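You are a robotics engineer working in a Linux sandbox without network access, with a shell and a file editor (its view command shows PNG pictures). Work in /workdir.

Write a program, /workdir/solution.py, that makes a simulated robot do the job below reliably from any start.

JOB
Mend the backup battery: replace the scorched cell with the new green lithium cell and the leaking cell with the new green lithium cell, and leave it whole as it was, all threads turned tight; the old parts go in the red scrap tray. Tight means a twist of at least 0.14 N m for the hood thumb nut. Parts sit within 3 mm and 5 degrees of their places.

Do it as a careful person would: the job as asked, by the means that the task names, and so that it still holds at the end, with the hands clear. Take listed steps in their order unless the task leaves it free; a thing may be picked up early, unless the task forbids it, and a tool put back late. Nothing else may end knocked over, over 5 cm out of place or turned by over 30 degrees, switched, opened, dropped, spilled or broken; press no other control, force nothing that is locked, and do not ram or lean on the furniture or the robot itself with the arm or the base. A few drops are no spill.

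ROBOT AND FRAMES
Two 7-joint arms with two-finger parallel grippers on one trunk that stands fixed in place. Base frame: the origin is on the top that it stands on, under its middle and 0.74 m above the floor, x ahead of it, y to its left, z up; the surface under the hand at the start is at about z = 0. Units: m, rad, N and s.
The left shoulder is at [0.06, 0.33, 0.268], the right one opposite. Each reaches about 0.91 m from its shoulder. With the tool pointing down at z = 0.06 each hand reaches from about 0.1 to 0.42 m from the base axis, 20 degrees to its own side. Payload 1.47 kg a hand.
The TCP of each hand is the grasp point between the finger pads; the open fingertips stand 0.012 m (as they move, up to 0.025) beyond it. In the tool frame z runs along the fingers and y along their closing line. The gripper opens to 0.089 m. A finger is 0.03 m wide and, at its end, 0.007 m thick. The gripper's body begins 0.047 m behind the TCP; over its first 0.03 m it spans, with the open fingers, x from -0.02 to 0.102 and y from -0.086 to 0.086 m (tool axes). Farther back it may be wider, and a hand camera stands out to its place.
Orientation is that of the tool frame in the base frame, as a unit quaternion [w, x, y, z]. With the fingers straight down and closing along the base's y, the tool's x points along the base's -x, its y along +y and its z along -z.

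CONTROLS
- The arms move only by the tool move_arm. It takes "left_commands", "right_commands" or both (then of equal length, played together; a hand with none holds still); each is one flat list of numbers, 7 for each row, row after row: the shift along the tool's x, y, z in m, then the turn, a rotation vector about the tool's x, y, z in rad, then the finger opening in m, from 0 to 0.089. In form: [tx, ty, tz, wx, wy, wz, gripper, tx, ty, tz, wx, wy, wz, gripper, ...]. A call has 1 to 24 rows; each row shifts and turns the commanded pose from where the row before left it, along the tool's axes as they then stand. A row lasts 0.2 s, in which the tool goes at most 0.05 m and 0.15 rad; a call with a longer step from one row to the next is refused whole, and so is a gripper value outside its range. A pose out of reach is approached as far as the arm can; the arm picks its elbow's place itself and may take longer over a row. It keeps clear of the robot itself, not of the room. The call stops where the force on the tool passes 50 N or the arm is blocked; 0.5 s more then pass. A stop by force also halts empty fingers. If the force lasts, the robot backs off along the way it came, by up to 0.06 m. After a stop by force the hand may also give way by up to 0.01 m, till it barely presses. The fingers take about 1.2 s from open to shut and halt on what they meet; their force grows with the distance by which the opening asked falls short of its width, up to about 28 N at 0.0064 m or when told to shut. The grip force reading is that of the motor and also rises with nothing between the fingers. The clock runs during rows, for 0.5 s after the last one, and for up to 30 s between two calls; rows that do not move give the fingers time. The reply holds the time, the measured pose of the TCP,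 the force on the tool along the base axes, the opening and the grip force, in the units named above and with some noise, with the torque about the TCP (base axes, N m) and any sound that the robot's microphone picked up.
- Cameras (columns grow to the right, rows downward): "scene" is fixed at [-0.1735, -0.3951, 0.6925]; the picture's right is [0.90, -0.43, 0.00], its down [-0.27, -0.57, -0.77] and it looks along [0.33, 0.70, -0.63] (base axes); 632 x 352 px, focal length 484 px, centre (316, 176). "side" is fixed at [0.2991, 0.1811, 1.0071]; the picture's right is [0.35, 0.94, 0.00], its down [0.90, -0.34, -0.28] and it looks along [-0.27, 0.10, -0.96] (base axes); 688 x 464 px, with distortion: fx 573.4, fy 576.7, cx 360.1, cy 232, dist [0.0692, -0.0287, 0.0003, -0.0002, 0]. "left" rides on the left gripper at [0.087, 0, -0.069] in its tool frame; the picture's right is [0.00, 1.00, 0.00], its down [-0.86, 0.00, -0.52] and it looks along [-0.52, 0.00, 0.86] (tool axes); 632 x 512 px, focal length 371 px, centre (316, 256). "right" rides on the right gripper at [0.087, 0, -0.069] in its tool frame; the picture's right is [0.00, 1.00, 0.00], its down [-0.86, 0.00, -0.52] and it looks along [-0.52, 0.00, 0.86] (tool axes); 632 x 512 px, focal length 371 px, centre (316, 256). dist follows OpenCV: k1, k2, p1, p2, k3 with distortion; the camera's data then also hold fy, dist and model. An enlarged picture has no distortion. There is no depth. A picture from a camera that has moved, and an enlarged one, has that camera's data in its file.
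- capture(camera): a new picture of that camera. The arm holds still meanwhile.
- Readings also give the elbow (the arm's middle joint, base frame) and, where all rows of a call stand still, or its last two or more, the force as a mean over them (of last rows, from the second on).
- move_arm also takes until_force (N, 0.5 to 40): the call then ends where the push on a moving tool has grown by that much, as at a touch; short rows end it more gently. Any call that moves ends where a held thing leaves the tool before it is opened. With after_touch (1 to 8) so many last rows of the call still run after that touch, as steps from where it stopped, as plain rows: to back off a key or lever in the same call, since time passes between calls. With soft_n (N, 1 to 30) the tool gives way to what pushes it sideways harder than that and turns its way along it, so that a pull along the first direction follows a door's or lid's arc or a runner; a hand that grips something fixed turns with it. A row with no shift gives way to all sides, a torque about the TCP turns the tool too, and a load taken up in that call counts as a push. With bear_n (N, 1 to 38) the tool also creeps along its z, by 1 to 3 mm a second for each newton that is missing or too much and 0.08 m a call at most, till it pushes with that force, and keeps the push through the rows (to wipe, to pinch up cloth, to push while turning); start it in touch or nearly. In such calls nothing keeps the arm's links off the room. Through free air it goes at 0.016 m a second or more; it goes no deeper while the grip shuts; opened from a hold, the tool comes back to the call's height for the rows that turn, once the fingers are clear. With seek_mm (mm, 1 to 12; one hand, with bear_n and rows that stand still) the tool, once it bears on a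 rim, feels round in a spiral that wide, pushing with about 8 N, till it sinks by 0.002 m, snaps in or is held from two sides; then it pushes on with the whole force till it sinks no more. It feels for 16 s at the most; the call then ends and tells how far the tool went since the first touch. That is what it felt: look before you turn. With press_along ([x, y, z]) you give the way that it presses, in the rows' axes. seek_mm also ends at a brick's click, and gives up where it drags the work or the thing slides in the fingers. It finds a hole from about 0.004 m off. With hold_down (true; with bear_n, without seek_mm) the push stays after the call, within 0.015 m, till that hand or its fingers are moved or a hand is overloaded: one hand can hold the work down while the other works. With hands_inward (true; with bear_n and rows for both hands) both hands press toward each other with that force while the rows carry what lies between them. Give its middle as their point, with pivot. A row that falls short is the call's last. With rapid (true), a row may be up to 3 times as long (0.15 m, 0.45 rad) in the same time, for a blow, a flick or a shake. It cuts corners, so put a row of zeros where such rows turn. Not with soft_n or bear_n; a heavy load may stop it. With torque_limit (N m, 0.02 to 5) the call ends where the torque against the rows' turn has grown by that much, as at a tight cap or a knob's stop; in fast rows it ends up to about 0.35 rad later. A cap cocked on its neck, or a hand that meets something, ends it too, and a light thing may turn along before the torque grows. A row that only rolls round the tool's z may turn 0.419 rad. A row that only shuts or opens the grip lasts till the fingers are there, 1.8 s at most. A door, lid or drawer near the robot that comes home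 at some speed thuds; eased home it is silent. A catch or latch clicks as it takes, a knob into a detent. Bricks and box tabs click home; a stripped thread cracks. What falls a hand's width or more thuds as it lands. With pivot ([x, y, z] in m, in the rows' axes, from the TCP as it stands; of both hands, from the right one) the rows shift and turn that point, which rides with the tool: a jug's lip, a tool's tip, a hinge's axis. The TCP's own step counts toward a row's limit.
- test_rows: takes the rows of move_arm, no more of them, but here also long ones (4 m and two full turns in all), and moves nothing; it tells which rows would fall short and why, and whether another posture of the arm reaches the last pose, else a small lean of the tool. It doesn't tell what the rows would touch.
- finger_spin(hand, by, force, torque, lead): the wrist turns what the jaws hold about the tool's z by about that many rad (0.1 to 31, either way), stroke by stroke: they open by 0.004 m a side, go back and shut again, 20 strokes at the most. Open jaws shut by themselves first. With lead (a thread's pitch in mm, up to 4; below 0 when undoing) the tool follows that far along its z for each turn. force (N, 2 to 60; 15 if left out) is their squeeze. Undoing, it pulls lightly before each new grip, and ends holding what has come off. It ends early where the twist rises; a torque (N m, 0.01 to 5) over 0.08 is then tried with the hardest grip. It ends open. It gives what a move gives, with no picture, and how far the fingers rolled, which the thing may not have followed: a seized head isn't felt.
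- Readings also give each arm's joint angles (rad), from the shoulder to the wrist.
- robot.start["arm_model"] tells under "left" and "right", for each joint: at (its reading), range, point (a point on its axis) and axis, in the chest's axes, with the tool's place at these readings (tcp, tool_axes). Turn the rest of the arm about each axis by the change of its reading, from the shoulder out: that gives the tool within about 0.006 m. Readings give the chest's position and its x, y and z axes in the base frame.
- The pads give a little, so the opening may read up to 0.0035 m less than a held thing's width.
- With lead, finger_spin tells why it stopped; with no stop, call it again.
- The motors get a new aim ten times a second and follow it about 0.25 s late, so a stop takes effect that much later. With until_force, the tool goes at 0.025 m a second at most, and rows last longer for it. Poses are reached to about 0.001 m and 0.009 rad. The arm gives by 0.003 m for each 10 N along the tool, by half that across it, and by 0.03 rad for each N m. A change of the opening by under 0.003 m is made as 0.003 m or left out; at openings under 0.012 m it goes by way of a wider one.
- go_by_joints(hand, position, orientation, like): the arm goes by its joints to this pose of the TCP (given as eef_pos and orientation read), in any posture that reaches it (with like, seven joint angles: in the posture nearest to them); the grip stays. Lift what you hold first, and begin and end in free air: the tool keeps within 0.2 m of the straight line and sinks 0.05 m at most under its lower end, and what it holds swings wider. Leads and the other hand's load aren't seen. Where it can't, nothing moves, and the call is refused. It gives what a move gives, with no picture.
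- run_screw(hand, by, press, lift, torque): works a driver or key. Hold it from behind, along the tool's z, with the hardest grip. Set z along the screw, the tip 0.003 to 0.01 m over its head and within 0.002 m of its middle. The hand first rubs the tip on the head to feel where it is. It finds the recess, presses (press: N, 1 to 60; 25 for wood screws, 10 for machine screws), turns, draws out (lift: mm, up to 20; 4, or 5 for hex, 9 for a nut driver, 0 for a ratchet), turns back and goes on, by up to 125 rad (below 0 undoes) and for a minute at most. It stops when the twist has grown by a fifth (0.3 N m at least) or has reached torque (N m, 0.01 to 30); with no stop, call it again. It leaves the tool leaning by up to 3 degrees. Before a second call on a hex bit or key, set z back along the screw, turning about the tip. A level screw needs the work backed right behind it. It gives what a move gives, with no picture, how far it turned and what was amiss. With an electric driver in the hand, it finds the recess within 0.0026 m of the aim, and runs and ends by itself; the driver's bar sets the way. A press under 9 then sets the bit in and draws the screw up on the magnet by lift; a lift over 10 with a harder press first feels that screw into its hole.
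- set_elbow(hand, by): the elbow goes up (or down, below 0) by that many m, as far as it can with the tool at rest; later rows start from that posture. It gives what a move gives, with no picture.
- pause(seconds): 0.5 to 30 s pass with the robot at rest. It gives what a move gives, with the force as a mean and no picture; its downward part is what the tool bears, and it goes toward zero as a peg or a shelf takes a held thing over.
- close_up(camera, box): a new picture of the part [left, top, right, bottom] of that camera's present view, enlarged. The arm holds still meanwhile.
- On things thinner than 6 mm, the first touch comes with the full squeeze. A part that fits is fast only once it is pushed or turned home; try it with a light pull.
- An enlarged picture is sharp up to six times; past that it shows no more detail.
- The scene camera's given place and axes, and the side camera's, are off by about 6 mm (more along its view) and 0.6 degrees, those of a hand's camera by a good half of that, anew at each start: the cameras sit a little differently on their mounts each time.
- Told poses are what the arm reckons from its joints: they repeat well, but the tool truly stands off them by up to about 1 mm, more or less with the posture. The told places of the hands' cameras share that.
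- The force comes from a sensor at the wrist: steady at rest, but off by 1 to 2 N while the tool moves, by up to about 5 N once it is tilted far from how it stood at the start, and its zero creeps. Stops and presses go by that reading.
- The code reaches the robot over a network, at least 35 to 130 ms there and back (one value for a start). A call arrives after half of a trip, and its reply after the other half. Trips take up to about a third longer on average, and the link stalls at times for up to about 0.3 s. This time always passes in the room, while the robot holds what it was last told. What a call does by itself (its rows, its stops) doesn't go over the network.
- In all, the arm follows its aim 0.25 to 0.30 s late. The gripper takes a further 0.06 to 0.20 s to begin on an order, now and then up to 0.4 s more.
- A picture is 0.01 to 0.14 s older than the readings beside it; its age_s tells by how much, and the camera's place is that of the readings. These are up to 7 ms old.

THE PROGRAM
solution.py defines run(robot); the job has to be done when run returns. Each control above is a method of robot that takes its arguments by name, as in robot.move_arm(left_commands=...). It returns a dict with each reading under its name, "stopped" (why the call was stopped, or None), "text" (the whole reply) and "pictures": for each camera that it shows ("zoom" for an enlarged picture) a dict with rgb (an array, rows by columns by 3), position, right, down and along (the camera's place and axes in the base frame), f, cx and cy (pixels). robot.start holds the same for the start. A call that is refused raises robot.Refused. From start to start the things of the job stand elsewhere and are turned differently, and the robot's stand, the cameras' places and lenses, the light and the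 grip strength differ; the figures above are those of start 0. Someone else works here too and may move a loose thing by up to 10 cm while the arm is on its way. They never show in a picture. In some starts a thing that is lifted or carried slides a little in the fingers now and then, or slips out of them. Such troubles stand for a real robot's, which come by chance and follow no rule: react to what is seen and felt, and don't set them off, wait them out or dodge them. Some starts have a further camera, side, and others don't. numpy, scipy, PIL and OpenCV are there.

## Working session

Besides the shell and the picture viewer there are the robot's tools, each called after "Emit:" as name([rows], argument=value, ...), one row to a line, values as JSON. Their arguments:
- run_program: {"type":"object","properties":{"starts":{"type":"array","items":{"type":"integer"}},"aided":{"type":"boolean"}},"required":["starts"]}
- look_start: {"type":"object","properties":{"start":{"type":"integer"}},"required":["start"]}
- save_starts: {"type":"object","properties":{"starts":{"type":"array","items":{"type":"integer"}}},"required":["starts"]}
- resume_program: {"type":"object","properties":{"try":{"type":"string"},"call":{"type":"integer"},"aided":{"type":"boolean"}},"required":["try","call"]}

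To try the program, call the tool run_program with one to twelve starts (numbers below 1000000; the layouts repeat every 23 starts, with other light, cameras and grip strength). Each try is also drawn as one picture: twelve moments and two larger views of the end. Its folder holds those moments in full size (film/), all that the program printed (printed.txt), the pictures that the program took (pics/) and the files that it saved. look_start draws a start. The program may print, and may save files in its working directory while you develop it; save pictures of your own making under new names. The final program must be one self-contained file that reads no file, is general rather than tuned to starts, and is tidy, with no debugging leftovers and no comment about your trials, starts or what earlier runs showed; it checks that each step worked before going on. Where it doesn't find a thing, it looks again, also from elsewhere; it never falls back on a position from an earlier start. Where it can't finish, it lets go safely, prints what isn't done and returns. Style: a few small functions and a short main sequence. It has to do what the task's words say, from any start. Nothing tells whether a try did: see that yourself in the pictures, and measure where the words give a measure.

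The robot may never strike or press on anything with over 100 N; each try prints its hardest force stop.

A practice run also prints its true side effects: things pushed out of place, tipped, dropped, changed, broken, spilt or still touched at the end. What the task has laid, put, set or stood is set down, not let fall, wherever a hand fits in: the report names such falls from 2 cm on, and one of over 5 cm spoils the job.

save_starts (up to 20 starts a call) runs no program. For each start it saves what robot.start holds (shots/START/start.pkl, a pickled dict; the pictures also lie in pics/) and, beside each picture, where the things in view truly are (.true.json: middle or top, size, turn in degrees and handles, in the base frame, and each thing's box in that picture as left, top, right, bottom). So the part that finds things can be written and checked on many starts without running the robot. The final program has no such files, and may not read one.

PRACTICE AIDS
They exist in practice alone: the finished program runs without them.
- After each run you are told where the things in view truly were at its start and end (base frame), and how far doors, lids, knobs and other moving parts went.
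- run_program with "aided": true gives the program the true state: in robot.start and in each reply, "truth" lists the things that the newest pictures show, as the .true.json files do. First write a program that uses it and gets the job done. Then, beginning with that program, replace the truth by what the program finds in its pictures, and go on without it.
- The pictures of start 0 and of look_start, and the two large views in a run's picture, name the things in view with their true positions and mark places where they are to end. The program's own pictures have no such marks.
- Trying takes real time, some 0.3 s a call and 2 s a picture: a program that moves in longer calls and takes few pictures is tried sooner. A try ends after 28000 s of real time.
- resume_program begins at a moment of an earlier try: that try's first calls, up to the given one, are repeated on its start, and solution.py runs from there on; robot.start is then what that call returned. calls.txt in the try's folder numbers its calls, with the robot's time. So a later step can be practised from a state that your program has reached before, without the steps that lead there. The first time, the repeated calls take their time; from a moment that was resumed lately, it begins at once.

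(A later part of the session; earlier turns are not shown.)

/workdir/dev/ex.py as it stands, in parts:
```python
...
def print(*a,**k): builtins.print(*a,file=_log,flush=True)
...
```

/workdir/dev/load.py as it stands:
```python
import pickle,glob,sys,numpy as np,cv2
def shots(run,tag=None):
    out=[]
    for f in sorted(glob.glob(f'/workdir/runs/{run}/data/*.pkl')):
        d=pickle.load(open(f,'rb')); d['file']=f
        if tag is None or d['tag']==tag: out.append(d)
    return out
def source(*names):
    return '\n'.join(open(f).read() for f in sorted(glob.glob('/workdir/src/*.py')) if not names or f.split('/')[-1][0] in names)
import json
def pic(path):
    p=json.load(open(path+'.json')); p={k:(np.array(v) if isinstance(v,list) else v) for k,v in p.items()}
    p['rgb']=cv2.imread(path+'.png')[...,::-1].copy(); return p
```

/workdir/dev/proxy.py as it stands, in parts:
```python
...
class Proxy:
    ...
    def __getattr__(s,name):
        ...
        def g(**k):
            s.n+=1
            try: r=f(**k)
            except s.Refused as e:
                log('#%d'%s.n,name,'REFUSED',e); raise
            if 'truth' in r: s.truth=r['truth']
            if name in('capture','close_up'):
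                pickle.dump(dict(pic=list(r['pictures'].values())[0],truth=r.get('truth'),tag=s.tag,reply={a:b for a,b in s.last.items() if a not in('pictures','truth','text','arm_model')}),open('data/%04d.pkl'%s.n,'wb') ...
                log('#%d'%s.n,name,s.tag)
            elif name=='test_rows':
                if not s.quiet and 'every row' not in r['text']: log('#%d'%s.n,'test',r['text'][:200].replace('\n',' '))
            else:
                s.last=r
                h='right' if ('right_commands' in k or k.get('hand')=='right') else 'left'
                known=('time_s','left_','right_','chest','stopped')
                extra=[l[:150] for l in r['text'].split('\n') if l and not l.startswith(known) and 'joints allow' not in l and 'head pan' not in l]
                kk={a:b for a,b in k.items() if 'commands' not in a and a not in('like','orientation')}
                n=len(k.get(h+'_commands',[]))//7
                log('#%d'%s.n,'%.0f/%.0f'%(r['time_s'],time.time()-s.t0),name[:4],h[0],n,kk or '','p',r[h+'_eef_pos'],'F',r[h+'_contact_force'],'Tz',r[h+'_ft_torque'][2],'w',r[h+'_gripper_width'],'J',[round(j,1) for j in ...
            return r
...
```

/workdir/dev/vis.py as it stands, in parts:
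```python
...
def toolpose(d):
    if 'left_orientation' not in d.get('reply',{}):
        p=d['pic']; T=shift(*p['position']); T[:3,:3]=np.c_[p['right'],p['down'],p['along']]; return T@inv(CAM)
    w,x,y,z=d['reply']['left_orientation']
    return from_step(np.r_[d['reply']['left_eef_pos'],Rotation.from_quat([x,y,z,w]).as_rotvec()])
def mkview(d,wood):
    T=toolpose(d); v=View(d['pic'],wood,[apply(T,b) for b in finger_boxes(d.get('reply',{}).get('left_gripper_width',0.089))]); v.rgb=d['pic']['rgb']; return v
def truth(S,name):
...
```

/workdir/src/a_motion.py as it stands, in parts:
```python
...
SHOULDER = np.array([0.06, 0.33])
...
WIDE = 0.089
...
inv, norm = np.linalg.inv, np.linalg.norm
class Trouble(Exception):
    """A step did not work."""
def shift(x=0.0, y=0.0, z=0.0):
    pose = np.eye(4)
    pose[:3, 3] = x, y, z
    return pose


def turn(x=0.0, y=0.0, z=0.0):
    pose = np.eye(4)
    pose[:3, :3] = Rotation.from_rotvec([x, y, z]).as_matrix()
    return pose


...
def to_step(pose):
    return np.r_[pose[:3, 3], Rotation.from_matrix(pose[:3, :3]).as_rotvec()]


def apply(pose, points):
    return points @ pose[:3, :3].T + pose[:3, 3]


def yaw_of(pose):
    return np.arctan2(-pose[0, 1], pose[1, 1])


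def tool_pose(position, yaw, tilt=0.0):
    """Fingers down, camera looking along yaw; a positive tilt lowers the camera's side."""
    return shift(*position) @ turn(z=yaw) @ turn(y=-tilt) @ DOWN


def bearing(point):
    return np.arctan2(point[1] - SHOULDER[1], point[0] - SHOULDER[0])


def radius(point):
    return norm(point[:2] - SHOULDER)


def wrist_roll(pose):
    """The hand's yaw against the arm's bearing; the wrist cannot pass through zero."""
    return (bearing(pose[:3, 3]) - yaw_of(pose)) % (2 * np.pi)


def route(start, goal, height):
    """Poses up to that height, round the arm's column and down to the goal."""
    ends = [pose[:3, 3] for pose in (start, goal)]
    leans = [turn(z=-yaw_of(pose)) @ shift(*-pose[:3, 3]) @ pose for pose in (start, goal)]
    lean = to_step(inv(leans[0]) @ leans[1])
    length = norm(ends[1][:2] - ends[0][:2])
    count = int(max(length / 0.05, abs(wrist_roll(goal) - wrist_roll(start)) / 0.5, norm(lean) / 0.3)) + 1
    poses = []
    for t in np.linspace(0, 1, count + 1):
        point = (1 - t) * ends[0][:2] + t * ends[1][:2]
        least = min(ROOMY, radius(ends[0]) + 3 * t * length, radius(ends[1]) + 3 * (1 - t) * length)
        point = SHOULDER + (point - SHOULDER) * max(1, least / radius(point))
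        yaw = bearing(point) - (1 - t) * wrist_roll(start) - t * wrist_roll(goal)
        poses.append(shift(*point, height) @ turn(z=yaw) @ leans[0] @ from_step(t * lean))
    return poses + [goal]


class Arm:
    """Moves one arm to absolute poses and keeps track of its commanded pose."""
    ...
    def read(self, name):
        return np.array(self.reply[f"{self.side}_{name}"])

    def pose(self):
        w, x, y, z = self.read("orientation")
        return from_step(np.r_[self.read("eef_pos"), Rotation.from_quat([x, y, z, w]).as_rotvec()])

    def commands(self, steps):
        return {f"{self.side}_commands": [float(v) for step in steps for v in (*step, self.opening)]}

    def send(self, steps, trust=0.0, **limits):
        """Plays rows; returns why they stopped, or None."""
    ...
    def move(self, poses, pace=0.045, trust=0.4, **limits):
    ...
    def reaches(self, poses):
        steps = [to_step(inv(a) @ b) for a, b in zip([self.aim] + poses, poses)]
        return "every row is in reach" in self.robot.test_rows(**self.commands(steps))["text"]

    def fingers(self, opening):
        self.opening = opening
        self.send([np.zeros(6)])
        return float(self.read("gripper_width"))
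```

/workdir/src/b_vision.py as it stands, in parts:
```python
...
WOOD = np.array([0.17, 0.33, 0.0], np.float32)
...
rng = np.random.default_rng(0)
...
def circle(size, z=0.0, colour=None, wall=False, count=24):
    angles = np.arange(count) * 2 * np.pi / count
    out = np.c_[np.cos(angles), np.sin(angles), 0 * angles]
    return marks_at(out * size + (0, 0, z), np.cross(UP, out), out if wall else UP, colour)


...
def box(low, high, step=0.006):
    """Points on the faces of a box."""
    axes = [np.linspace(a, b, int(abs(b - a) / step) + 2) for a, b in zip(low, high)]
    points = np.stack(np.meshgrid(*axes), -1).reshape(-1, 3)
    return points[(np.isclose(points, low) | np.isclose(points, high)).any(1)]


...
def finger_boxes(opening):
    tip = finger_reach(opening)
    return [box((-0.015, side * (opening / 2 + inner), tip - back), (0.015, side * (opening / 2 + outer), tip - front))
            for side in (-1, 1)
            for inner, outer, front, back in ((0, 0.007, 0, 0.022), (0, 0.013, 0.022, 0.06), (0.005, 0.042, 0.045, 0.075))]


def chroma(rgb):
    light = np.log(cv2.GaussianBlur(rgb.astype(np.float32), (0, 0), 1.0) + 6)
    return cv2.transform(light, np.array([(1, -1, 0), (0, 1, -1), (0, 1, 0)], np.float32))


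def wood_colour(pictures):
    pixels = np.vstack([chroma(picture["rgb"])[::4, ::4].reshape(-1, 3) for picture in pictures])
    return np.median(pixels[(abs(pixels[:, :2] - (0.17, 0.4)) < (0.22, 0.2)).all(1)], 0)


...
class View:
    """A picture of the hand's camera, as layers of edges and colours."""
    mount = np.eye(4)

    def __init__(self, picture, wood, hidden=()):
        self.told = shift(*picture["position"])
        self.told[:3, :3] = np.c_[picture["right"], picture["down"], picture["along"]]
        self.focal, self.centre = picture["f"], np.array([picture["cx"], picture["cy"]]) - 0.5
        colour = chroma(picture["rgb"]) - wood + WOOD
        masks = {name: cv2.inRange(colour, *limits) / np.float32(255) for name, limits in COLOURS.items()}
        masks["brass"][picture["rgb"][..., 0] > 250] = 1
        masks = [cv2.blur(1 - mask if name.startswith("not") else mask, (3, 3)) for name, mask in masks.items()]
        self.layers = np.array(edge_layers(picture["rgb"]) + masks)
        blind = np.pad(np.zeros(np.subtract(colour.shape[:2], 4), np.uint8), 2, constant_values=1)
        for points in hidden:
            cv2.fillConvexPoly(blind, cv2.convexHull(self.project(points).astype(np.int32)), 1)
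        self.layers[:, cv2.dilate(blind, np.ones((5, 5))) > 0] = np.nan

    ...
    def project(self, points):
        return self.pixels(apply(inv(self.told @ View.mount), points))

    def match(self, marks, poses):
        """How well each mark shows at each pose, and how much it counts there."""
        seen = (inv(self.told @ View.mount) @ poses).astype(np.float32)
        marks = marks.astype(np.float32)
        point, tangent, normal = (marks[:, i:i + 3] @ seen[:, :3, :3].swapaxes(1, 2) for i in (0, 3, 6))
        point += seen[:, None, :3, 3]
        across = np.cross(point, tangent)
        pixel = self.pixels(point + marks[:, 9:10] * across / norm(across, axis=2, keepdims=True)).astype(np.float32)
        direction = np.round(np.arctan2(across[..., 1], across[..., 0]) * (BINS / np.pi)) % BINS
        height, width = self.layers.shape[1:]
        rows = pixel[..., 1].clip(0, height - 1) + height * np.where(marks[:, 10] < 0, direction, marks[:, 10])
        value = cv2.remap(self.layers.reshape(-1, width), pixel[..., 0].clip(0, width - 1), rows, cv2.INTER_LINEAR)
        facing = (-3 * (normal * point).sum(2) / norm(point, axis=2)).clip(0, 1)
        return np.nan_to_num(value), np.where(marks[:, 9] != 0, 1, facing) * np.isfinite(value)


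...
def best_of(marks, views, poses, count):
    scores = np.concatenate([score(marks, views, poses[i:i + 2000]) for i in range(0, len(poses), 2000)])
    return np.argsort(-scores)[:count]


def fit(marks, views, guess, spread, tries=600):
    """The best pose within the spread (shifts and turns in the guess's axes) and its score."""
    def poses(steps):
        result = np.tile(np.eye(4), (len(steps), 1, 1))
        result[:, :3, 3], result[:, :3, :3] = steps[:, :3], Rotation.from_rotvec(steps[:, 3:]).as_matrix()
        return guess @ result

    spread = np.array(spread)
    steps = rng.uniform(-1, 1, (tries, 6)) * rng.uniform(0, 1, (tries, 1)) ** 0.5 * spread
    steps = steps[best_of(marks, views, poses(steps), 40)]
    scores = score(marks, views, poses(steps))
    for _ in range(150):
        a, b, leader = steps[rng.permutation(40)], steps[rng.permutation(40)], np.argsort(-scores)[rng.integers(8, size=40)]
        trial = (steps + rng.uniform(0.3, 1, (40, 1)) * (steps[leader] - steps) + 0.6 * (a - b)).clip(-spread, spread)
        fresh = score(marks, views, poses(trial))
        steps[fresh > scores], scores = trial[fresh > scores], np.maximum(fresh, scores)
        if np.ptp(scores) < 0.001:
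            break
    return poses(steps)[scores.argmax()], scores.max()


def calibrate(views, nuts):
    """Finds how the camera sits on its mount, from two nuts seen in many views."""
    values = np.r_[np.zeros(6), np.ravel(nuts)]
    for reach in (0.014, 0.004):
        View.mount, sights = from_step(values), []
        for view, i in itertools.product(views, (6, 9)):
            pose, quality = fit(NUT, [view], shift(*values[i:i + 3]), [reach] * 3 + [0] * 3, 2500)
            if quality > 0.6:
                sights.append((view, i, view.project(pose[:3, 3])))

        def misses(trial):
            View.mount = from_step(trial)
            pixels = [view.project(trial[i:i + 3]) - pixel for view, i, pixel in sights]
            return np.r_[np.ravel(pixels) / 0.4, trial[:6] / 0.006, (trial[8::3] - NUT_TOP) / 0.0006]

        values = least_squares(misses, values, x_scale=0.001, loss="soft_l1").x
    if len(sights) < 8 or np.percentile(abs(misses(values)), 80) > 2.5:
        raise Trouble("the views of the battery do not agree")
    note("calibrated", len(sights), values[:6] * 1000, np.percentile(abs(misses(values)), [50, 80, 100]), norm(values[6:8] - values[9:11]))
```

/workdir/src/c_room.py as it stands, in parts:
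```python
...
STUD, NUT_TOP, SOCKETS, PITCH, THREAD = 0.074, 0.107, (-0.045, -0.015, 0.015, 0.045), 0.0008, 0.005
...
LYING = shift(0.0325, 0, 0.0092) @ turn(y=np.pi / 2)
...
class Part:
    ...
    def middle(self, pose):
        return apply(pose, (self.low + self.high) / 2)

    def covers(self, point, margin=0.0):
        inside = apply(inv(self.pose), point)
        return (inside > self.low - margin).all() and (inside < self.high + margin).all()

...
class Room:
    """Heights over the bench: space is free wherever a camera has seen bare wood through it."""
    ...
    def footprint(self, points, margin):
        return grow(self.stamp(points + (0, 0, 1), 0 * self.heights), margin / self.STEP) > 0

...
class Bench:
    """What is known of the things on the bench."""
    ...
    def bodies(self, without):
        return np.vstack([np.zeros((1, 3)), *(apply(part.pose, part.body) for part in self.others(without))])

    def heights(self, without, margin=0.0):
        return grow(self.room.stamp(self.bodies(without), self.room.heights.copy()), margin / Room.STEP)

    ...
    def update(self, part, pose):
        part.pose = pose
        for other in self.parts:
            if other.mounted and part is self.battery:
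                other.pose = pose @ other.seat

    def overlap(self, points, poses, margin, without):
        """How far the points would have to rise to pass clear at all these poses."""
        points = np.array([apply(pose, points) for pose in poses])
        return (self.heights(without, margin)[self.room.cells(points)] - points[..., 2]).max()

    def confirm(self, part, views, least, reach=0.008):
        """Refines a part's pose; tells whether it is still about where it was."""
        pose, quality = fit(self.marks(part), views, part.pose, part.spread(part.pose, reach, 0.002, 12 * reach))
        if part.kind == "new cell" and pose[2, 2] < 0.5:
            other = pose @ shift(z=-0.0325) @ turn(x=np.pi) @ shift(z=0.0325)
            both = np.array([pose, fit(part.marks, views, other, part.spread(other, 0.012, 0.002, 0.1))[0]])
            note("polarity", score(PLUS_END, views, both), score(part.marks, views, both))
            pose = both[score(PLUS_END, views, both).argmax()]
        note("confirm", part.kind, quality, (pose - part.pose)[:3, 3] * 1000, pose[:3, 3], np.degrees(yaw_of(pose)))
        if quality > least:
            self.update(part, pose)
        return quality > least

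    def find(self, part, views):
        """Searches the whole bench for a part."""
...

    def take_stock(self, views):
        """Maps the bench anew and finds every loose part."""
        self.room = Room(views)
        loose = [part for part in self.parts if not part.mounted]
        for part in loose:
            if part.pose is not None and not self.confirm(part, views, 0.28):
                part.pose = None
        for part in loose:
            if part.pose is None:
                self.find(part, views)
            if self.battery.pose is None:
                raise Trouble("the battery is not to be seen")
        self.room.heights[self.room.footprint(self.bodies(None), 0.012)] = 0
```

```bash
cd /workdir && python - <<'E'
a=open('src/a_motion.py').read()
a=a.replace("return np.arctan2(-pose[0, 1], pose[1, 1])","return np.arctan2(-pose[..., 0, 1], pose[..., 1, 1])")
a=a.replace("return np.arctan2(point[1] - SHOULDER[1], point[0] - SHOULDER[0])","return np.arctan2(point[..., 1] - SHOULDER[1], point[..., 0] - SHOULDER[0])")
a=a.replace("return norm(point[:2] - SHOULDER)","return norm(point[..., :2] - SHOULDER, axis=-1)")
a=a.replace("return (bearing(pose[:3, 3]) - yaw_of(pose)) % (2 * np.pi)","return (bearing(pose[..., :3, 3]) - yaw_of(pose)) % (2 * np.pi)")
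a+='''
    def straighten(self):
        """Brings the elbow back up over the line from the shoulder to the hand."""
        if abs(np.sin(self.read("joint angles")[2])) > 0.5:
            self.reply = self.robot.set_elbow(hand=self.side, by=0.3)

    def unfold(self):
        """Turns a twisted shoulder back; needs free air round the hand."""
        if abs(self.read("joint angles")[2]) > 1.2:
            like = [-bearing(self.aim[:3, 3]), -0.6, 0, 2.3, 0, 1.4, np.pi - wrist_roll(self.aim)]
            self.reply = self.robot.go_by_joints(hand=self.side, position=self.read("eef_pos").tolist(),
                                                 orientation=self.read("orientation").tolist(), like=list(map(float, like)))
            self.aim = self.pose()

    def felt(self):
        """Mean force and torque at rest."""
        self.send([np.zeros(6)] * 2)
        return np.r_[self.read("contact_force"), self.read("ft_torque")]
'''
open('src/a_motion.py','w').write(a)
b=open('src/b_vision.py').read()
b=b.replace('''    steps = steps[best_of(marks, views, poses(steps), 40)]''','''    steps[0] = 0
    steps = steps[best_of(marks, views, poses(steps), 40)]''')
b=b.replace('''        colour = chroma(picture["rgb"]) - wood + WOOD
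''','''        self.colour = colour = chroma(picture["rgb"]) - wood + WOOD
''')
b=b.replace('''def chroma(rgb):''','''def hand_points(opening):
    return np.vstack([*finger_boxes(opening), box((-0.02, -0.055, -0.077), (0.04, 0.055, -0.047)),
                      box((0.04, -0.023, -0.105), (0.118, 0.023, -0.052)),
                      box((-0.06, -0.048, -0.28), (0.048, 0.048, -0.077), 0.015)])


def chroma(rgb):''')
open('src/b_vision.py','w').write(b)
c=open('src/c_room.py').read()
c=c.replace('''    def confirm(self''','''    def free_poses(self, part, rest, grip):
        """Poses of a held part on the bare bench, the near, roomy and handy ones first."""
        clear = cv2.distanceTransform(np.uint8(self.heights(part) == 0), cv2.DIST_L2, 3) * Room.STEP
        spots = Room.GRID[::4, ::4][(clear[::4, ::4] > 0.03) & (abs(radius(Room.GRID[::4, ::4]) - 0.36) < 0.16)]
        poses = np.array([shift(*spot) @ frame @ rest for frame in spins(turn(z=yaw_of(part.pose)), 16) for spot in spots])
        outline = box(part.low, part.high, 0.02) @ poses[:, :3, :3].swapaxes(1, 2) + poses[:, None, :3, 3]
        room = clear[self.room.cells(outline)].min(1)
        cost = (norm(poses[:, :2, 3] - part.pose[:2, 3], axis=1) - 5 * np.minimum(room, 0.04)
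                + 0.03 * awkwardness(poses @ inv(grip)) + np.maximum(radius(poses[:, :3, 3]) - 0.4, 0))
        return [poses[i] for i in np.argsort(cost) if room[i] > 0.022]

    def confirm(self''')
open('src/c_room.py','w').write(c)
a=open('src/a_motion.py').read()
a=a.replace('''def route(''','''def awkwardness(pose):
    return abs(wrist_roll(pose) - np.pi)


def spins(pose, count):
    return [pose @ turn(z=2 * np.pi * k / count) for k in range(count)]


def route(''')
open('src/a_motion.py','w').write(a)
E
cat > src/d_work.py <<'E'


SURVEY = [(0.25, 0.52, -70), (0.30, 0.28, -90), (0.28, 0.05, -110), (0.30, -0.15, -180), (0.40, 0.02, -180),
          (0.43, 0.26, -180), (0.36, 0.50, -180), (0.29, 0.36, -260), (0.28, 0.12, -270), (0.26, -0.12, -270)]
HIGH, PAD, SPARE = 0.34, 0.014, 0.016
# A lying cell: the hand's yaw against its plus end and the tilt, in degrees. The first two can stand it up.
LYING_GRIPS = np.radians([(0, -55), (180, 25), (0, 0), (180, 0), (0, 15), (0, 25), (180, -30)])


def grasps(part, pose):
    """Tool poses that hold the part at that pose, the plainest first."""
    if part.cell and pose[2, 2] < 0.7:
        heading = np.arctan2(pose[1, 2], pose[0, 2])
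        tools = [tool_pose(apply(pose, np.array([0, 0, -along])), heading + yaw, tilt) @ shift(z=-PAD)
                 for yaw, tilt in LYING_GRIPS for along in (0.025, 0.04, 0.012, 0.056)]
    else:
        frames = spins(pose, 12 if part.round and not (part.cell and part.mounted) else 2)
        edge = 0.006 if part.round else 0.02 * (part.kind == "battery")
        tools = [tool for tilt, along in ((0, 0), (0, edge), (0, -edge), (0.26, 0), (0.52, 0), (0.52, edge), (-0.52, -edge))
                 for tool in sorted((frame @ tool_pose((0, 0, part.hold), 0, tilt) @ shift(along, 0, -PAD) for frame in frames),
                                    key=awkwardness)]
    tips = np.vstack(finger_boxes(part.width))
    return [shift(z=max(0, 0.002 - apply(tool, tips)[:, 2].min())) @ tool for tool in tools]


class Worker:
    """The left arm with its camera, at work on the bench."""

    def __init__(self, robot):
        self.robot, self.arm, self.bench = robot, Arm(robot, "left"), Bench()
        self.held = self.grip = self.wood = None

    def load(self):
        return apply(self.grip, self.held.body) if self.held else np.zeros((0, 3))

    def lack(self, poses):
        """How much higher the hand and its load have to be to pass these poses."""
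        points = np.vstack([hand_points(self.arm.opening), self.load()])
        return max(0, self.bench.overlap(points, poses, 0.024, self.held) + 0.012)

    def path(self, goal, part=None):
        """A clear way to the goal, where the fingers may be round that part, or None."""
        if awkwardness(goal) > 2.55 or self.bench.overlap(hand_points(self.arm.opening), [goal], 0.004, part or self.held) > 0:
            return None
        height = max(self.arm.aim[2, 3], goal[2, 3])
        height += self.lack(route(self.arm.aim, goal, height)[:-1])
        poses = route(self.arm.aim, goal, height)
        return poses if height < 0.45 and self.arm.reaches(poses) else None

    def follow(self, poses, **options):
        stop = self.arm.move(poses, **options)
        if self.held:
            self.bench.update(self.held, self.arm.pose() @ self.grip)
        if stop:
            raise Trouble(f"the arm stopped: {stop}")
        self.arm.straighten()

    def rise(self, height):
        self.follow([shift(z=height) @ self.arm.aim], pace=0.01, until_force=12)

    def descend(self, goal, part=None):
        poses = self.path(goal, part)
        if poses is None:
            raise Trouble("there is no clear way down")
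        self.follow(poses[:-1])
        self.follow([goal], pace=0.01, until_force=4)
        note("   arrived", to_step(inv(goal) @ self.arm.pose()) * 1000)

    def picture(self, *hidden):
        hidden = [apply(self.arm.pose(), points) for points in [*finger_boxes(self.arm.read("gripper_width")), *hidden] if len(points)]
        return self.robot.capture(camera="left")["pictures"]["left"], hidden

    def view(self, *hidden):
        picture, hidden = self.picture(*hidden)
        return View(picture, self.wood, hidden)

    def views_from(self, spots, count):
        views = []
        for spot in spots:
            poses = self.path(spot) if len(views) < count else None
            if poses:
                self.follow(poses)
                views.append(self.view(self.load()))
        return views

    def locate(self, part, goal):
        """Looks at a part from two sides above the goal and refines its pose."""
        spots = [goal @ shift(y=y) for y in (0.05, -0.05, 0)]
        height = max(0.04, self.lack(spots))
        views = self.views_from([shift(z=height + more) @ spot for more in (0, 0.06) for spot in spots], 2)
        self.bench.check(part, views)
        return views

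    def survey(self):
        """Looks over the whole bench; the first time it also calibrates the camera."""
        self.arm.fingers(WIDE)
        pictures = []
        for x, y, yaw in SURVEY + rng.uniform(-1, 1, (len(SURVEY), 3)) * (0.015, 0.015, 10):
            poses = route(self.arm.aim, tool_pose((x, y, HIGH), np.radians(yaw)), max(HIGH, self.arm.aim[2, 3]))
            if self.arm.reaches(poses):
                self.follow(poses)
                pictures.append(self.picture())
        self.follow(route(self.arm.aim, tool_pose((0.25, 0.45, 0.38), np.pi), 0.38))
        self.arm.unfold()
        self.wood = wood_colour([picture for picture, _ in pictures])
        views = [View(picture, self.wood, hidden) for picture, hidden in pictures]
        if not View.calibrated:
            self.bench.take_stock(views, [self.bench.battery])
            nuts = sorted((nut.pose[:3, 3] for nut in self.bench.nuts), key=radius, reverse=True)
            views += self.views_from([tool_pose((*nut[:2], z), bearing(nut) - roll * np.pi / 2) for nut in nuts
                                      for z, roll in ((0.22, 3), (0.22, 2), (0.22, 1), (0.14, 1), (0.14, 2), (0.14, 3))], 6)
            calibrate(views, nuts)
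        self.bench.take_stock(views, self.bench.parts)

    def choose(self, part, wanted=lambda tool: True):
        if part.pose is None:
            raise Trouble(f"the {part.kind} is not to be seen")
        self.arm.fingers(part.width + SPARE)
        return next((tool for tool in grasps(part, part.pose) if wanted(tool) and self.path(tool, part)), None)

    def shut_on(self, part):
        width = self.arm.fingers(0.0)
        if not -0.004 < width - part.width < 0.002:
            raise Trouble(f"the fingers missed the {part.kind}")

    def take(self, part):
        """Shuts the fingers, which centres the part between them, and lifts it clear."""
        self.shut_on(part)
        across = part.pose[:3, :3].T @ self.arm.pose()[:3, 1]
        self.grip = inv(self.arm.pose()) @ part.pose @ turn(z=np.arctan(-across[0] / (across[1] or 1e-9)))
        self.grip[1, 3] = 0
        height, self.held, part.mounted = 0.012 + part.entry * part.mounted, part, False
        self.rise(height)

    def pick(self, part, wanted=lambda tool: True):
        for act in (lambda tool: self.locate(part, tool), lambda tool: self.descend(tool, part)):
            tool = self.choose(part, wanted)
            if tool is None:
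                raise Trouble(f"the {part.kind} is out of reach")
            act(tool)
        self.take(part)

    def check_grip(self):
        """Looks whether the held part has slid in the fingers, and allows for it."""
        tool, views, marks = self.arm.pose(), [self.view()], self.bench.marks(self.held)
        near, still = fit(marks, views, tool @ self.grip, (0.0008, 0.0008, 0.0008, 0, 0.01, 0.005))
        pose, slid = fit(marks, views, tool @ self.grip, (0.015, 0.001, 0.015, 0, 0.3, 0.005), 4000)
        note("   grip", self.held.kind, still, to_step(inv(tool @ self.grip) @ near) * 1000, slid, to_step(inv(tool @ self.grip) @ pose) * 1000)
        if slid > max(still + 0.06, 0.3):
            self.grip = inv(tool) @ pose
            note("   SLID")

    def lower(self, z, force):
        """Goes straight down towards that height until a touch; returns how far above it the hand is."""
        stop = self.arm.move([shift(z=z - 0.008 - self.arm.aim[2, 3]) @ self.arm.aim], pace=0.002, until_force=force)
        if self.arm.read("gripper_width") < 0.008:
            raise Trouble(f"the {self.held.kind} has left the fingers")
        note("   lower", stop, (self.arm.pose()[2, 3] - z) * 1000)
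        return self.arm.pose()[2, 3] - z

    def let_go(self):
        part, self.held = self.held, None
        self.arm.fingers(part.width + SPARE)
        self.rise(0.04)

    def put(self, goal, seated=False):
        """Lowers the held part to the goal, feeling its way into a seat, lets go and looks at it."""
        part, tool = self.held, goal @ inv(self.grip)
        self.descend(shift(z=0.006 + part.entry * seated) @ tool)
        short = self.lower(tool[2, 3], 4)
        for feel in (False, True, False, True):
            if seated and short > 0.002:
                if feel:
                    self.arm.send([np.zeros(6)] * 3, 1.0, bear_n=5, seek_mm=3, press_along=(-self.arm.aim[2, :3]).tolist())
                short = self.lower(tool[2, 3], 6)
        if short > (0.002 if seated else 0.005):
            raise Trouble(f"the {part.kind} does not go down")
        landed = goal.copy()
        landed[:2, 3] = (self.arm.pose() @ self.grip)[:2, 3]
        self.bench.update(part, landed)
        part.mounted = seated
        self.let_go()
        self.bench.check(part, [self.view()])

    def reachable(self, goals):
        goal = next((goal for goal in itertools.islice(goals, 400) if self.path(goal @ inv(self.grip))), None)
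        if goal is None:
            raise Trouble(f"there is no place for the {self.held.kind}")
        return goal

    def park(self, wanted=lambda goal: True):
        """Sets the held part down on a free spot: upright, or a cell so that it can be stood up next."""
        part = self.held
        self.check_grip()
        if inv(self.grip)[2, 2] < -0.35:
            goals = filter(wanted, self.bench.free_poses(part, part.upright, self.grip))
        else:
            goals = (goal for rest in spins(LYING, 2) for goal in self.bench.free_poses(part, rest, self.grip)
                     if (goal @ inv(self.grip))[2, 2] < 0 and self.can_raise(goal))
        goal = self.reachable(goals)
        tool = goal @ inv(self.grip)
        self.follow(self.path(tool)[:-1])
        self.check_grip()
        self.put(goal)

    def can_raise(self, pose):
        tool = grasps(self.held, pose)[0]
        return self.path(tool) is not None
E
cat > src/e_job.py <<'E'


def stroke(worker, nut):
    """The widest clear stroke round a nut, as the tool's pose at its start and the angle to turn; or None."""
    point = nut.pose[:3, 3] + (0, 0, nut.hold + PAD)
    for low, high in ((3, 9), (4, 9), (3, 8), (5, 10), (2, 7), (4, 8), (6, 10), (2, 6), (7, 10), (2, 5)):
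        poses = [tool_pose(point, bearing(point) - k * np.pi / 6) for k in range(low, high + 1)]
        way = worker.bench.overlap(hand_points(worker.arm.opening), poses, 0.008, nut) <= 0 and worker.path(poses[0], nut)
        if way and worker.arm.reaches(way + poses[1:]):
            return poses[0], (high - low) * np.pi / 6
    return None


def reach_nut(worker, nut):
    """Brings the open fingers round a nut, at the start of a stroke; returns that pose and the stroke's angle."""
    worker.arm.fingers(nut.width + SPARE)
    for act in (lambda tool: worker.locate(nut, tool), lambda tool: worker.descend(tool, nut)):
        found = stroke(worker, nut)
        if found is None:
            raise Trouble("there is no room to turn the nut")
        act(found[0])
    return found


def wind_to(worker, nut, start, angle):
    """Opens the fingers and rolls them to that angle of the stroke, at the nut's present height."""
    arm = worker.arm
    arm.fingers(nut.width + 0.01)
    roll(worker, wrist_roll(start) + angle - wrist_roll(arm.aim))
    goal = start @ turn(z=angle)
    goal[2, 3] = nut.pose[2, 3] + nut.hold + PAD
    worker.follow([goal])


def roll(worker, angle):
    count = int(abs(angle) / 0.4) + 1
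    stop = worker.arm.send([np.r_[np.zeros(5), angle / count]] * count)
    if stop:
        raise Trouble(f"the wrist stopped: {stop}")


def advance(nut, angle):
    """Follows the nut along its thread."""
    rise = np.clip(nut.seat[2, 3] - angle * PITCH / (2 * np.pi), NUT_TOP, NUT_TOP + THREAD) - nut.seat[2, 3]
    nut.seat, nut.pose = shift(z=rise) @ nut.seat, shift(z=rise) @ nut.pose


def unscrew(worker, nut):
    start, angle = reach_nut(worker, nut)
    turns = (NUT_TOP + THREAD - nut.seat[2, 3]) / PITCH + 1.2
    for _ in range(int(turns * 2 * np.pi / angle) + 1):
        wind_to(worker, nut, start, angle)
        worker.shut_on(nut)
        roll(worker, -angle)
        advance(nut, -angle)
    wind_to(worker, nut, start, angle / 2)
    empty = worker.arm.felt()
    worker.take(nut)
    pull = (empty - worker.arm.felt())[2]
    note("   pull", pull)
    if pull > 1.5:
        worker.follow([shift(z=-0.012 - nut.entry) @ worker.arm.aim], pace=0.002)
        worker.held, nut.mounted = None, True
        raise Trouble("the nut is still on its thread")


def tighten(worker, nut):
    arm = worker.arm
    start, angle = reach_nut(worker, nut)
    for _ in range(int(10 * 2 * np.pi / angle)):
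        wind_to(worker, nut, start, 0)
        empty = arm.felt()
        worker.shut_on(nut)
        stop = arm.move([arm.aim @ shift(z=0.0004) @ turn(z=angle / 2), arm.aim @ shift(z=0.0008) @ turn(z=angle)], torque_limit=0.08)
        advance(nut, wrist_roll(arm.aim) - wrist_roll(start))
        twist = (arm.felt() - empty)[5]
        note("   stroke", stop, twist)
        if stop:
            wind_to(worker, nut, start, 0)
            worker.shut_on(nut)
            for _ in range(8):
                arm.send([np.r_[np.zeros(5), 0.05]] * 2)
                twist = (arm.felt() - empty)[5]
                note("   twist", twist)
                if twist > 0.2:
                    break
        if twist > 0.2:
            break
    arm.fingers(nut.width + SPARE)
    worker.rise(0.04)
    nut.seat[2, 3] = NUT_TOP
    worker.locate(nut, start)
    if twist < 0.16:
        raise Trouble("the nut does not get tight")


def stand_ready(worker, part):
    """Sees to it that a loose part stands upright where the hand can take it from straight above."""
    for _ in range(4):
        if part.mounted or worker.choose(part, lambda tool: tool[2, 2] < -0.999 and part.pose[2, 2] > 0.999) is not None:
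            return
        worker.pick(part)
        worker.park()
    raise Trouble(f"the {part.kind} cannot be stood up")


def take_off(worker, part):
    if part.kind == "nut" and part.mounted:
        unscrew(worker, part)
    else:
        worker.pick(part)
    worker.park()


def mount(worker, part):
    if part.mounted:
        return
    battery = worker.bench.battery
    stand_ready(worker, part)
    worker.pick(part)
    seats = spins(part.seat, 12 if part.kind == "nut" else 2)
    goal = worker.reachable(sorted((battery.pose @ seat for seat in seats), key=lambda goal: awkwardness(goal @ inv(worker.grip))))
    seat = inv(battery.pose) @ goal
    worker.locate(battery, goal @ inv(worker.grip))
    worker.check_grip()
    worker.put(battery.pose @ seat, seated=True)


def scrap(worker, cell):
    tray = worker.bench.tray
    if cell.pose is not None and tray.covers(cell.middle(cell.pose) * (1, 1, 0.3)):
        return
    stand_ready(worker, cell)
    worker.pick(cell)

    def places():
        others = worker.bench.heights(cell, 0.016)
        spots = [apply(tray.pose, np.array([x, y, 0])) for x, y in ((0, 0.025), (0, -0.025), (0.02, 0), (-0.02, 0))]
        goals = [goal for spot in sorted(spots, key=radius) if others[worker.bench.room.cells(spot)] < 0.01
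                 for goal in spins(shift(*spot[:2], 0.004) @ cell.upright, 12)]
        return sorted(goals, key=lambda goal: awkwardness(goal @ inv(worker.grip)) // 0.6)

    worker.locate(tray, worker.reachable(places()) @ inv(worker.grip))
    worker.check_grip()
    worker.put(worker.reachable(places()))


def find_bad_cells(worker):
    """The scorched and the leaking cell: their rings are black and rust-coloured instead of white."""
    cells = worker.bench.cells
    tool = worker.choose(cells[1])
    if tool is None:
        raise Trouble("the cells are out of reach")
    views = worker.locate(worker.bench.battery, shift(z=0.03) @ tool)
    ring = circle(0.0054)[:, :3]
    colours = np.array([np.nanmedian([view.sample(apply(cell.pose, ring)) for view in views], (0, 1)) for cell in cells])
    note("rings", *colours)
    order = np.argsort(colours[:, 2])
    if not colours[order[2], 2] - colours[order[1], 2] > 0.25:
        raise Trouble("the bad cells cannot be told from the good ones")
    return [cells[i] for i in sorted(order[:2], key=lambda i: colours[i, :2].sum())]


def cramped(pose, margin):
    nuts = apply(pose, np.array([(-STUD, 0, 0), (STUD, 0, 0)]))
    return radius(nuts).min() < 0.17 + margin or norm(nuts[:, :2], axis=1).min() < 0.125 + margin


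def make_room(worker, home):
    """Moves the battery out a little if it stands too near the robot for the hand to turn the nuts."""
    battery = worker.bench.battery
    if cramped(battery.pose, 0):
        worker.pick(battery)
        worker.park(lambda goal: not cramped(goal, 0.015) and goal[:3, 0] @ home[:3, 0] > 0.85)


def put_back(worker, home):
    battery = worker.bench.battery
    if norm(battery.pose[:2, 3] - home[:2, 3]) > 0.015:
        worker.pick(battery, lambda tool: worker.path(home @ inv(battery.pose) @ tool, battery))
        worker.follow(worker.path(home @ inv(worker.grip))[:-1])
        worker.check_grip()
        worker.put(home)


def recover(worker):
    """Gets the hand free and empty, and looks over the bench again."""
    if worker.held and worker.arm.fingers(0.0) > 0.008:
        worker.rise(0.035)
        worker.park()
    else:
        worker.held = None
        worker.arm.fingers(min(WIDE, worker.arm.read("gripper_width") + SPARE))
        worker.rise(0.04)
    worker.survey()


def attempt(worker, step, *things):
    """Does a step; after a mishap it takes stock and tries again."""
    what = " ".join([step.__name__.replace("_", " "), *(thing.kind for thing in things if isinstance(thing, Part))])
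    for count in range(6):
        note("=====", what, count, tag=what)
        try:
            if count:
                recover(worker)
            return step(worker, *things)
        except (Trouble, worker.robot.Refused) as trouble:
            print(f"{what}: {trouble}")
            note("TROUBLE", trouble)
    raise Trouble(what)


def clear_right_arm(worker):
    arm = Arm(worker.robot, "right")
    arm.move([shift(z=0.36 - arm.aim[2, 3]) @ arm.aim, tool_pose((0.36, -0.2, 0.36), -0.6), tool_pose((0.32, -0.42, 0.36), -1.57)])


def mend(worker):
    bench = worker.bench
    clear_right_arm(worker)
    attempt(worker, Worker.survey)
    home = bench.battery.pose
    for cell in bench.spares:
        attempt(worker, stand_ready, cell)
    attempt(worker, make_room, home)
    for part in (*bench.nuts, bench.hood, bench.board):
        attempt(worker, take_off, part)
    for old, new in zip(attempt(worker, find_bad_cells), bench.spares):
        attempt(worker, scrap, old)
        new.seat = old.seat
        attempt(worker, mount, new)
    for part in (bench.board, bench.hood):
        attempt(worker, mount, part)
    for nut in bench.nuts:
        attempt(worker, mount, nut)
        attempt(worker, tighten, nut)
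    attempt(worker, put_back, home)


def run(robot):
    worker = Worker(robot)
    try:
        mend(worker)
        print("The battery is mended.")
    except Trouble as trouble:
        print(f"Not done: '{trouble}' and the steps after it.")
        if worker.held:
            worker.arm.move([shift(z=-0.3) @ worker.arm.aim], pace=0.005, until_force=4)
            worker.arm.fingers(worker.held.width + SPARE)
    worker.arm.move([shift(z=HIGH - worker.arm.aim[2, 3]) @ worker.arm.aim])
E
python - <<'E'
b=open('/workdir/src/b_vision.py').read()
b=b.replace('''    mount = np.eye(4)
''','''    mount, calibrated = np.eye(4), False
''')
b=b.replace('''    note("calibrated"''','''    View.calibrated = True
    note("calibrated"''')
b=b.replace('''    def match(self''','''    def sample(self, points):
        """The colours at these points; NaN where the view is blocked."""
        pixels = self.project(points)[None].astype(np.float32)
        return cv2.remap(self.colour + 0 * self.layers[0, ..., None], pixels, None, cv2.INTER_LINEAR, borderMode=cv2.BORDER_REPLICATE)[0]

    def match(self''')
open('/workdir/src/b_vision.py','w').write(b)
c=open('/workdir/src/c_room.py').read()
old=c[c.index('    def take_stock'):]
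new='''    def check(self, part, views):
        """Refines the pose of a part from close views; it has to be where it is expected."""
        if not views or (part.mounted and not self.confirm(self.battery, views, 0.25)):
            raise Trouble("the battery is not where it was")
        expected = part.pose
        if not self.confirm(part, views, 0.33):
            raise Trouble(f"the {part.kind} is not where it was")
        if part.mounted and norm(part.pose[:3, 3] - expected[:3, 3]) > 0.003:
            part.mounted = False
            raise Trouble(f"the {part.kind} is not in its seat")

    def take_stock(self, views, parts):
        """Maps the bench anew and finds those of the parts that are loose."""
        self.room = Room(views)
        loose = [part for part in parts if not part.mounted]
        for part in loose:
            if part.pose is not None and not self.confirm(part, views, 0.33):
                part.pose = None
        for part in loose:
            if part.pose is None:
                self.find(part, views)
            if self.battery.pose is None:
                raise Trouble("the battery is not to be seen")
        self.room.heights[self.room.footprint(self.bodies(None), 0.012)] = 0
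'''
c=c.replace(old,new)
open('/workdir/src/c_room.py','w').write(c)
E
cat > dev/harness.py <<'E'
import time, pickle, numpy as np, builtins, os, glob, traceback, sys
_log=open('log.txt','w')
def log(*a): builtins.print(*a,file=_log,flush=True)
def fmt(x):
    if isinstance(x,(float,np.floating)): return '%.3f'%x
    if isinstance(x,np.ndarray): return '['+' '.join(('%.4f' if np.max(np.abs(x))<0.7 else '%.2f')%v for v in x.ravel())+']'
    return str(x)
STATE={'tag':'','worker':None,'proxy':None}
def note(*a,tag=None):
    if tag: STATE['tag']=tag
    log(*[fmt(x) for x in a])
class Proxy:
    def __init__(s,robot):
        s.r=robot; s.start=robot.start; s.Refused=robot.Refused; s.n=0; s.t0=time.time(); s.last=robot.start; s.tests=0; s.why=''
        os.makedirs('data',exist_ok=True)
    def __getattr__(s,name):
        f=getattr(s.r,name)
        def g(**k):
            s.n+=1
            try: r=f(**k)
            except s.Refused as e:
                log('#%d'%s.n,name,'REFUSED',e); raise
            if name=='test_rows':
                if 'every row' not in r['text']: s.tests+=1; s.why=r['text'][:160].replace('\n',' ')
                return r
            if s.tests: log('   (%d tests failed; last: %s)'%(s.tests,s.why)); s.tests=0
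            if name in('capture','close_up'):
                import cv2
                w=STATE['worker']; pic=dict(list(r['pictures'].values())[0]); pic['png']=cv2.imencode('.png',pic.pop('rgb'))[1]
                st=dict(wood=w.wood,mount=STATE['View'].mount,held=w.held and w.bench.parts.index(w.held),grip=w.grip,parts=[(p.kind,p.pose,p.mounted,p.seat) for p in w.bench.parts]) if w else {}
                pickle.dump(dict(pic=pic,truth=r.get('truth'),tag=STATE['tag'],state=st,reply={a:b for a,b in s.last.items() if a not in('pictures','truth','text','arm_model')}),open('data/%04d.pkl'%s.n,'wb'))
                log('#%d'%s.n,name)
            else:
                h='right' if ('right_commands' in k or k.get('hand')=='right') else 'left'
                s.last=r
                known=('time_s','left_','right_','chest','stopped')
                extra=[l[:150] for l in r['text'].split('\n') if l and not l.startswith(known) and 'joints allow' not in l and 'head pan' not in l]
                kk={a:b for a,b in k.items() if 'commands' not in a and a not in('like','orientation','hand','press_along')}
                n=len(k.get(h+'_commands',[]))//7
                log('#%d'%s.n,'%.0f/%.0f'%(r['time_s'],time.time()-s.t0),name[:4],h[0],n,kk or '','p',r[h+'_eef_pos'],'F',r[h+'_contact_force'],'Tz',r[h+'_ft_torque'][2],'w',r[h+'_gripper_width'],'J',[round(j,1) for j in r[h+'_joint angles']],('STOP '+r['stopped'][:70]) if r['stopped'] else '',*extra)
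            return r
        return g
def main(robot,patch=None):
    src='\n'.join(open(f).read() for f in sorted(glob.glob('/workdir/src/*.py')))
    open('source.py','w').write(src)
    G={'note':note,'__name__':'job'}; exec(compile(src,'source.py','exec'),G)
    init=G['Worker'].__init__
    def grab(self,r): init(self,r); STATE['worker']=self
    G['Worker'].__init__=grab; STATE['View']=G['View']
    p=Proxy(robot); STATE['proxy']=p
    att=G['attempt']
    def attempt(worker,step,*things):
        b=worker.bench
        pickle.dump(dict(n=p.n,parts=[dict(vars(q)) for q in b.parts],heights=b.room and b.room.heights,wood=worker.wood,mount=G['View'].mount,aim=worker.arm.aim,opening=worker.arm.opening),open('data/state_%04d.pk'%p.n,'wb'))
        return att(worker,step,*things)
    G['attempt']=attempt
    if patch: patch(G)
    try: G['run'](p)
    except Exception:
        log(traceback.format_exc()); raise
def restore(G,worker,file):
    s=pickle.load(open(file,'rb')); b=worker.bench
    for q,d in zip(b.parts,s['parts']): q.pose,q.mounted,q.seat=d['pose'],d['mounted'],d['seat']
    b.room=G['Room']([]); b.room.heights=s['heights']; worker.wood=s['wood']; G['View'].mount=s['mount']; G['View'].calibrated=True; worker.arm.opening=s['opening']
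E
cat > solution.py <<'E'
import sys
sys.path.insert(0,'/workdir/dev')
import harness
def run(robot): harness.main(robot)
E
python - <<'E'
import sys; sys.path.insert(0,'/workdir/dev')
from load import *
G={}; exec(source(),G); print('ok', len(source().split('\n')))
E
```

```text
ok 1050
```

Emit:
run_program(starts=[10], aided=true)

```text
start 10: the program ran to its end; ended at 963 s after 845 calls; force stops 0; side effects: none; picture: runs/020_start10/film.png
truly, at the start (base frame, m): backup battery base middle [0.278, 0.198, 0.054], turned -88.0 degrees; green lithium cell middle [0.276, 0.243, 0.043], turned -88.0 degrees; green lithium cell middle [0.232, 0.414, 0.033], turned 15.0 degrees; green lithium cell middle [0.279, 0.183, 0.043], turned -88.0 degrees; green lithium cell middle [0.183, 0.368, 0.033], turned 21.0 degrees; red contact board middle [0.278, 0.198, 0.083], turned -88.0 degrees; grey battery hood middle [0.278, 0.198, 0.082], turned -88.0 degrees; hood thumb nut middle [0.275, 0.272, 0.1], turned -88.0 degrees; hood thumb nut middle [0.281, 0.124, 0.1], turned -88.0 degrees; scorched cell middle [0.277, 0.213, 0.043], turned -88.0 degrees; leaking cell middle [0.28, 0.153, 0.043], turned -88.0 degrees; red scrap tray top [0.197, 0.024, 0.004], turned 101.0 degrees; blue cloth middle [0.43, 0.525, 0.022], its own corners [[0.35, 0.565, 0.009], [0.375, 0.535, 0.001], [0.477, 0.426, 0.001], [0.423, 0.607, 0.006]], 21% lying open; battery leaflet middle [0.491, 0.161, 0.133], turned -98.0 degrees; new cell holder middle [0.166, 0.469, 0.01], turned -98.0 degrees; teal t-shirt middle [0.479, -0.183, 0.035], its own corners (two of the hem, then the upper outer ends) [[0.56, -0.187, 0.002], [0.484, -0.206, 0.001], [0.463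, -0.084, 0.001], [0.54, -0.256, 0.003]], the middle of its top edge [0.387, -0.13, 0.002], 17% lying open
truly, at the end (base frame, m): backup battery base middle [0.278, 0.198, 0.054], turned -88.0 degrees; green lithium cell middle [0.276, 0.243, 0.043], turned -88.0 degrees; green lithium cell middle [0.232, 0.414, 0.033], turned 15.0 degrees; green lithium cell middle [0.279, 0.183, 0.043], turned -88.0 degrees; green lithium cell middle [0.267, 0.348, 0.033], turned -3.0 degrees; red contact board middle [0.316, 0.445, 0.008], turned -42.0 degrees; grey battery hood middle [0.123, 0.14, 0.012], turned 2.0 degrees; hood thumb nut middle [0.332, 0.332, 0.007], turned 142.0 degrees; hood thumb nut middle [0.316, 0.059, 0.007], turned 73.0 degrees; scorched cell middle [0.194, 0.043, 0.037], turned -99.0 degrees; leaking cell middle [0.28, 0.153, 0.043], turned -88.0 degrees; red scrap tray top [0.197, 0.024, 0.004], turned 101.0 degrees; folded teal t-shirt middle [0.293, -0.411, 0.031], turned -89.0 degrees; six pole terminal middle [0.188, 0.302, 0.011], turned -92.0 degrees; folded teal t-shirt middle [0.301, -0.406, 0.01], turned -91.0 degrees; new cell holder middle [0.166, 0.469, 0.01], turned -98.0 degrees
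mount new cell: there is no place for the new cell
mount new cell: there is no place for the new cell
mount new cell: there is no place for the new cell
mount new cell: there is no place for the new cell
mount new cell: there is no place for the new cell
mount new cell: there is no place for the new cell
Not done: 'mount new cell' and the steps after it.
```

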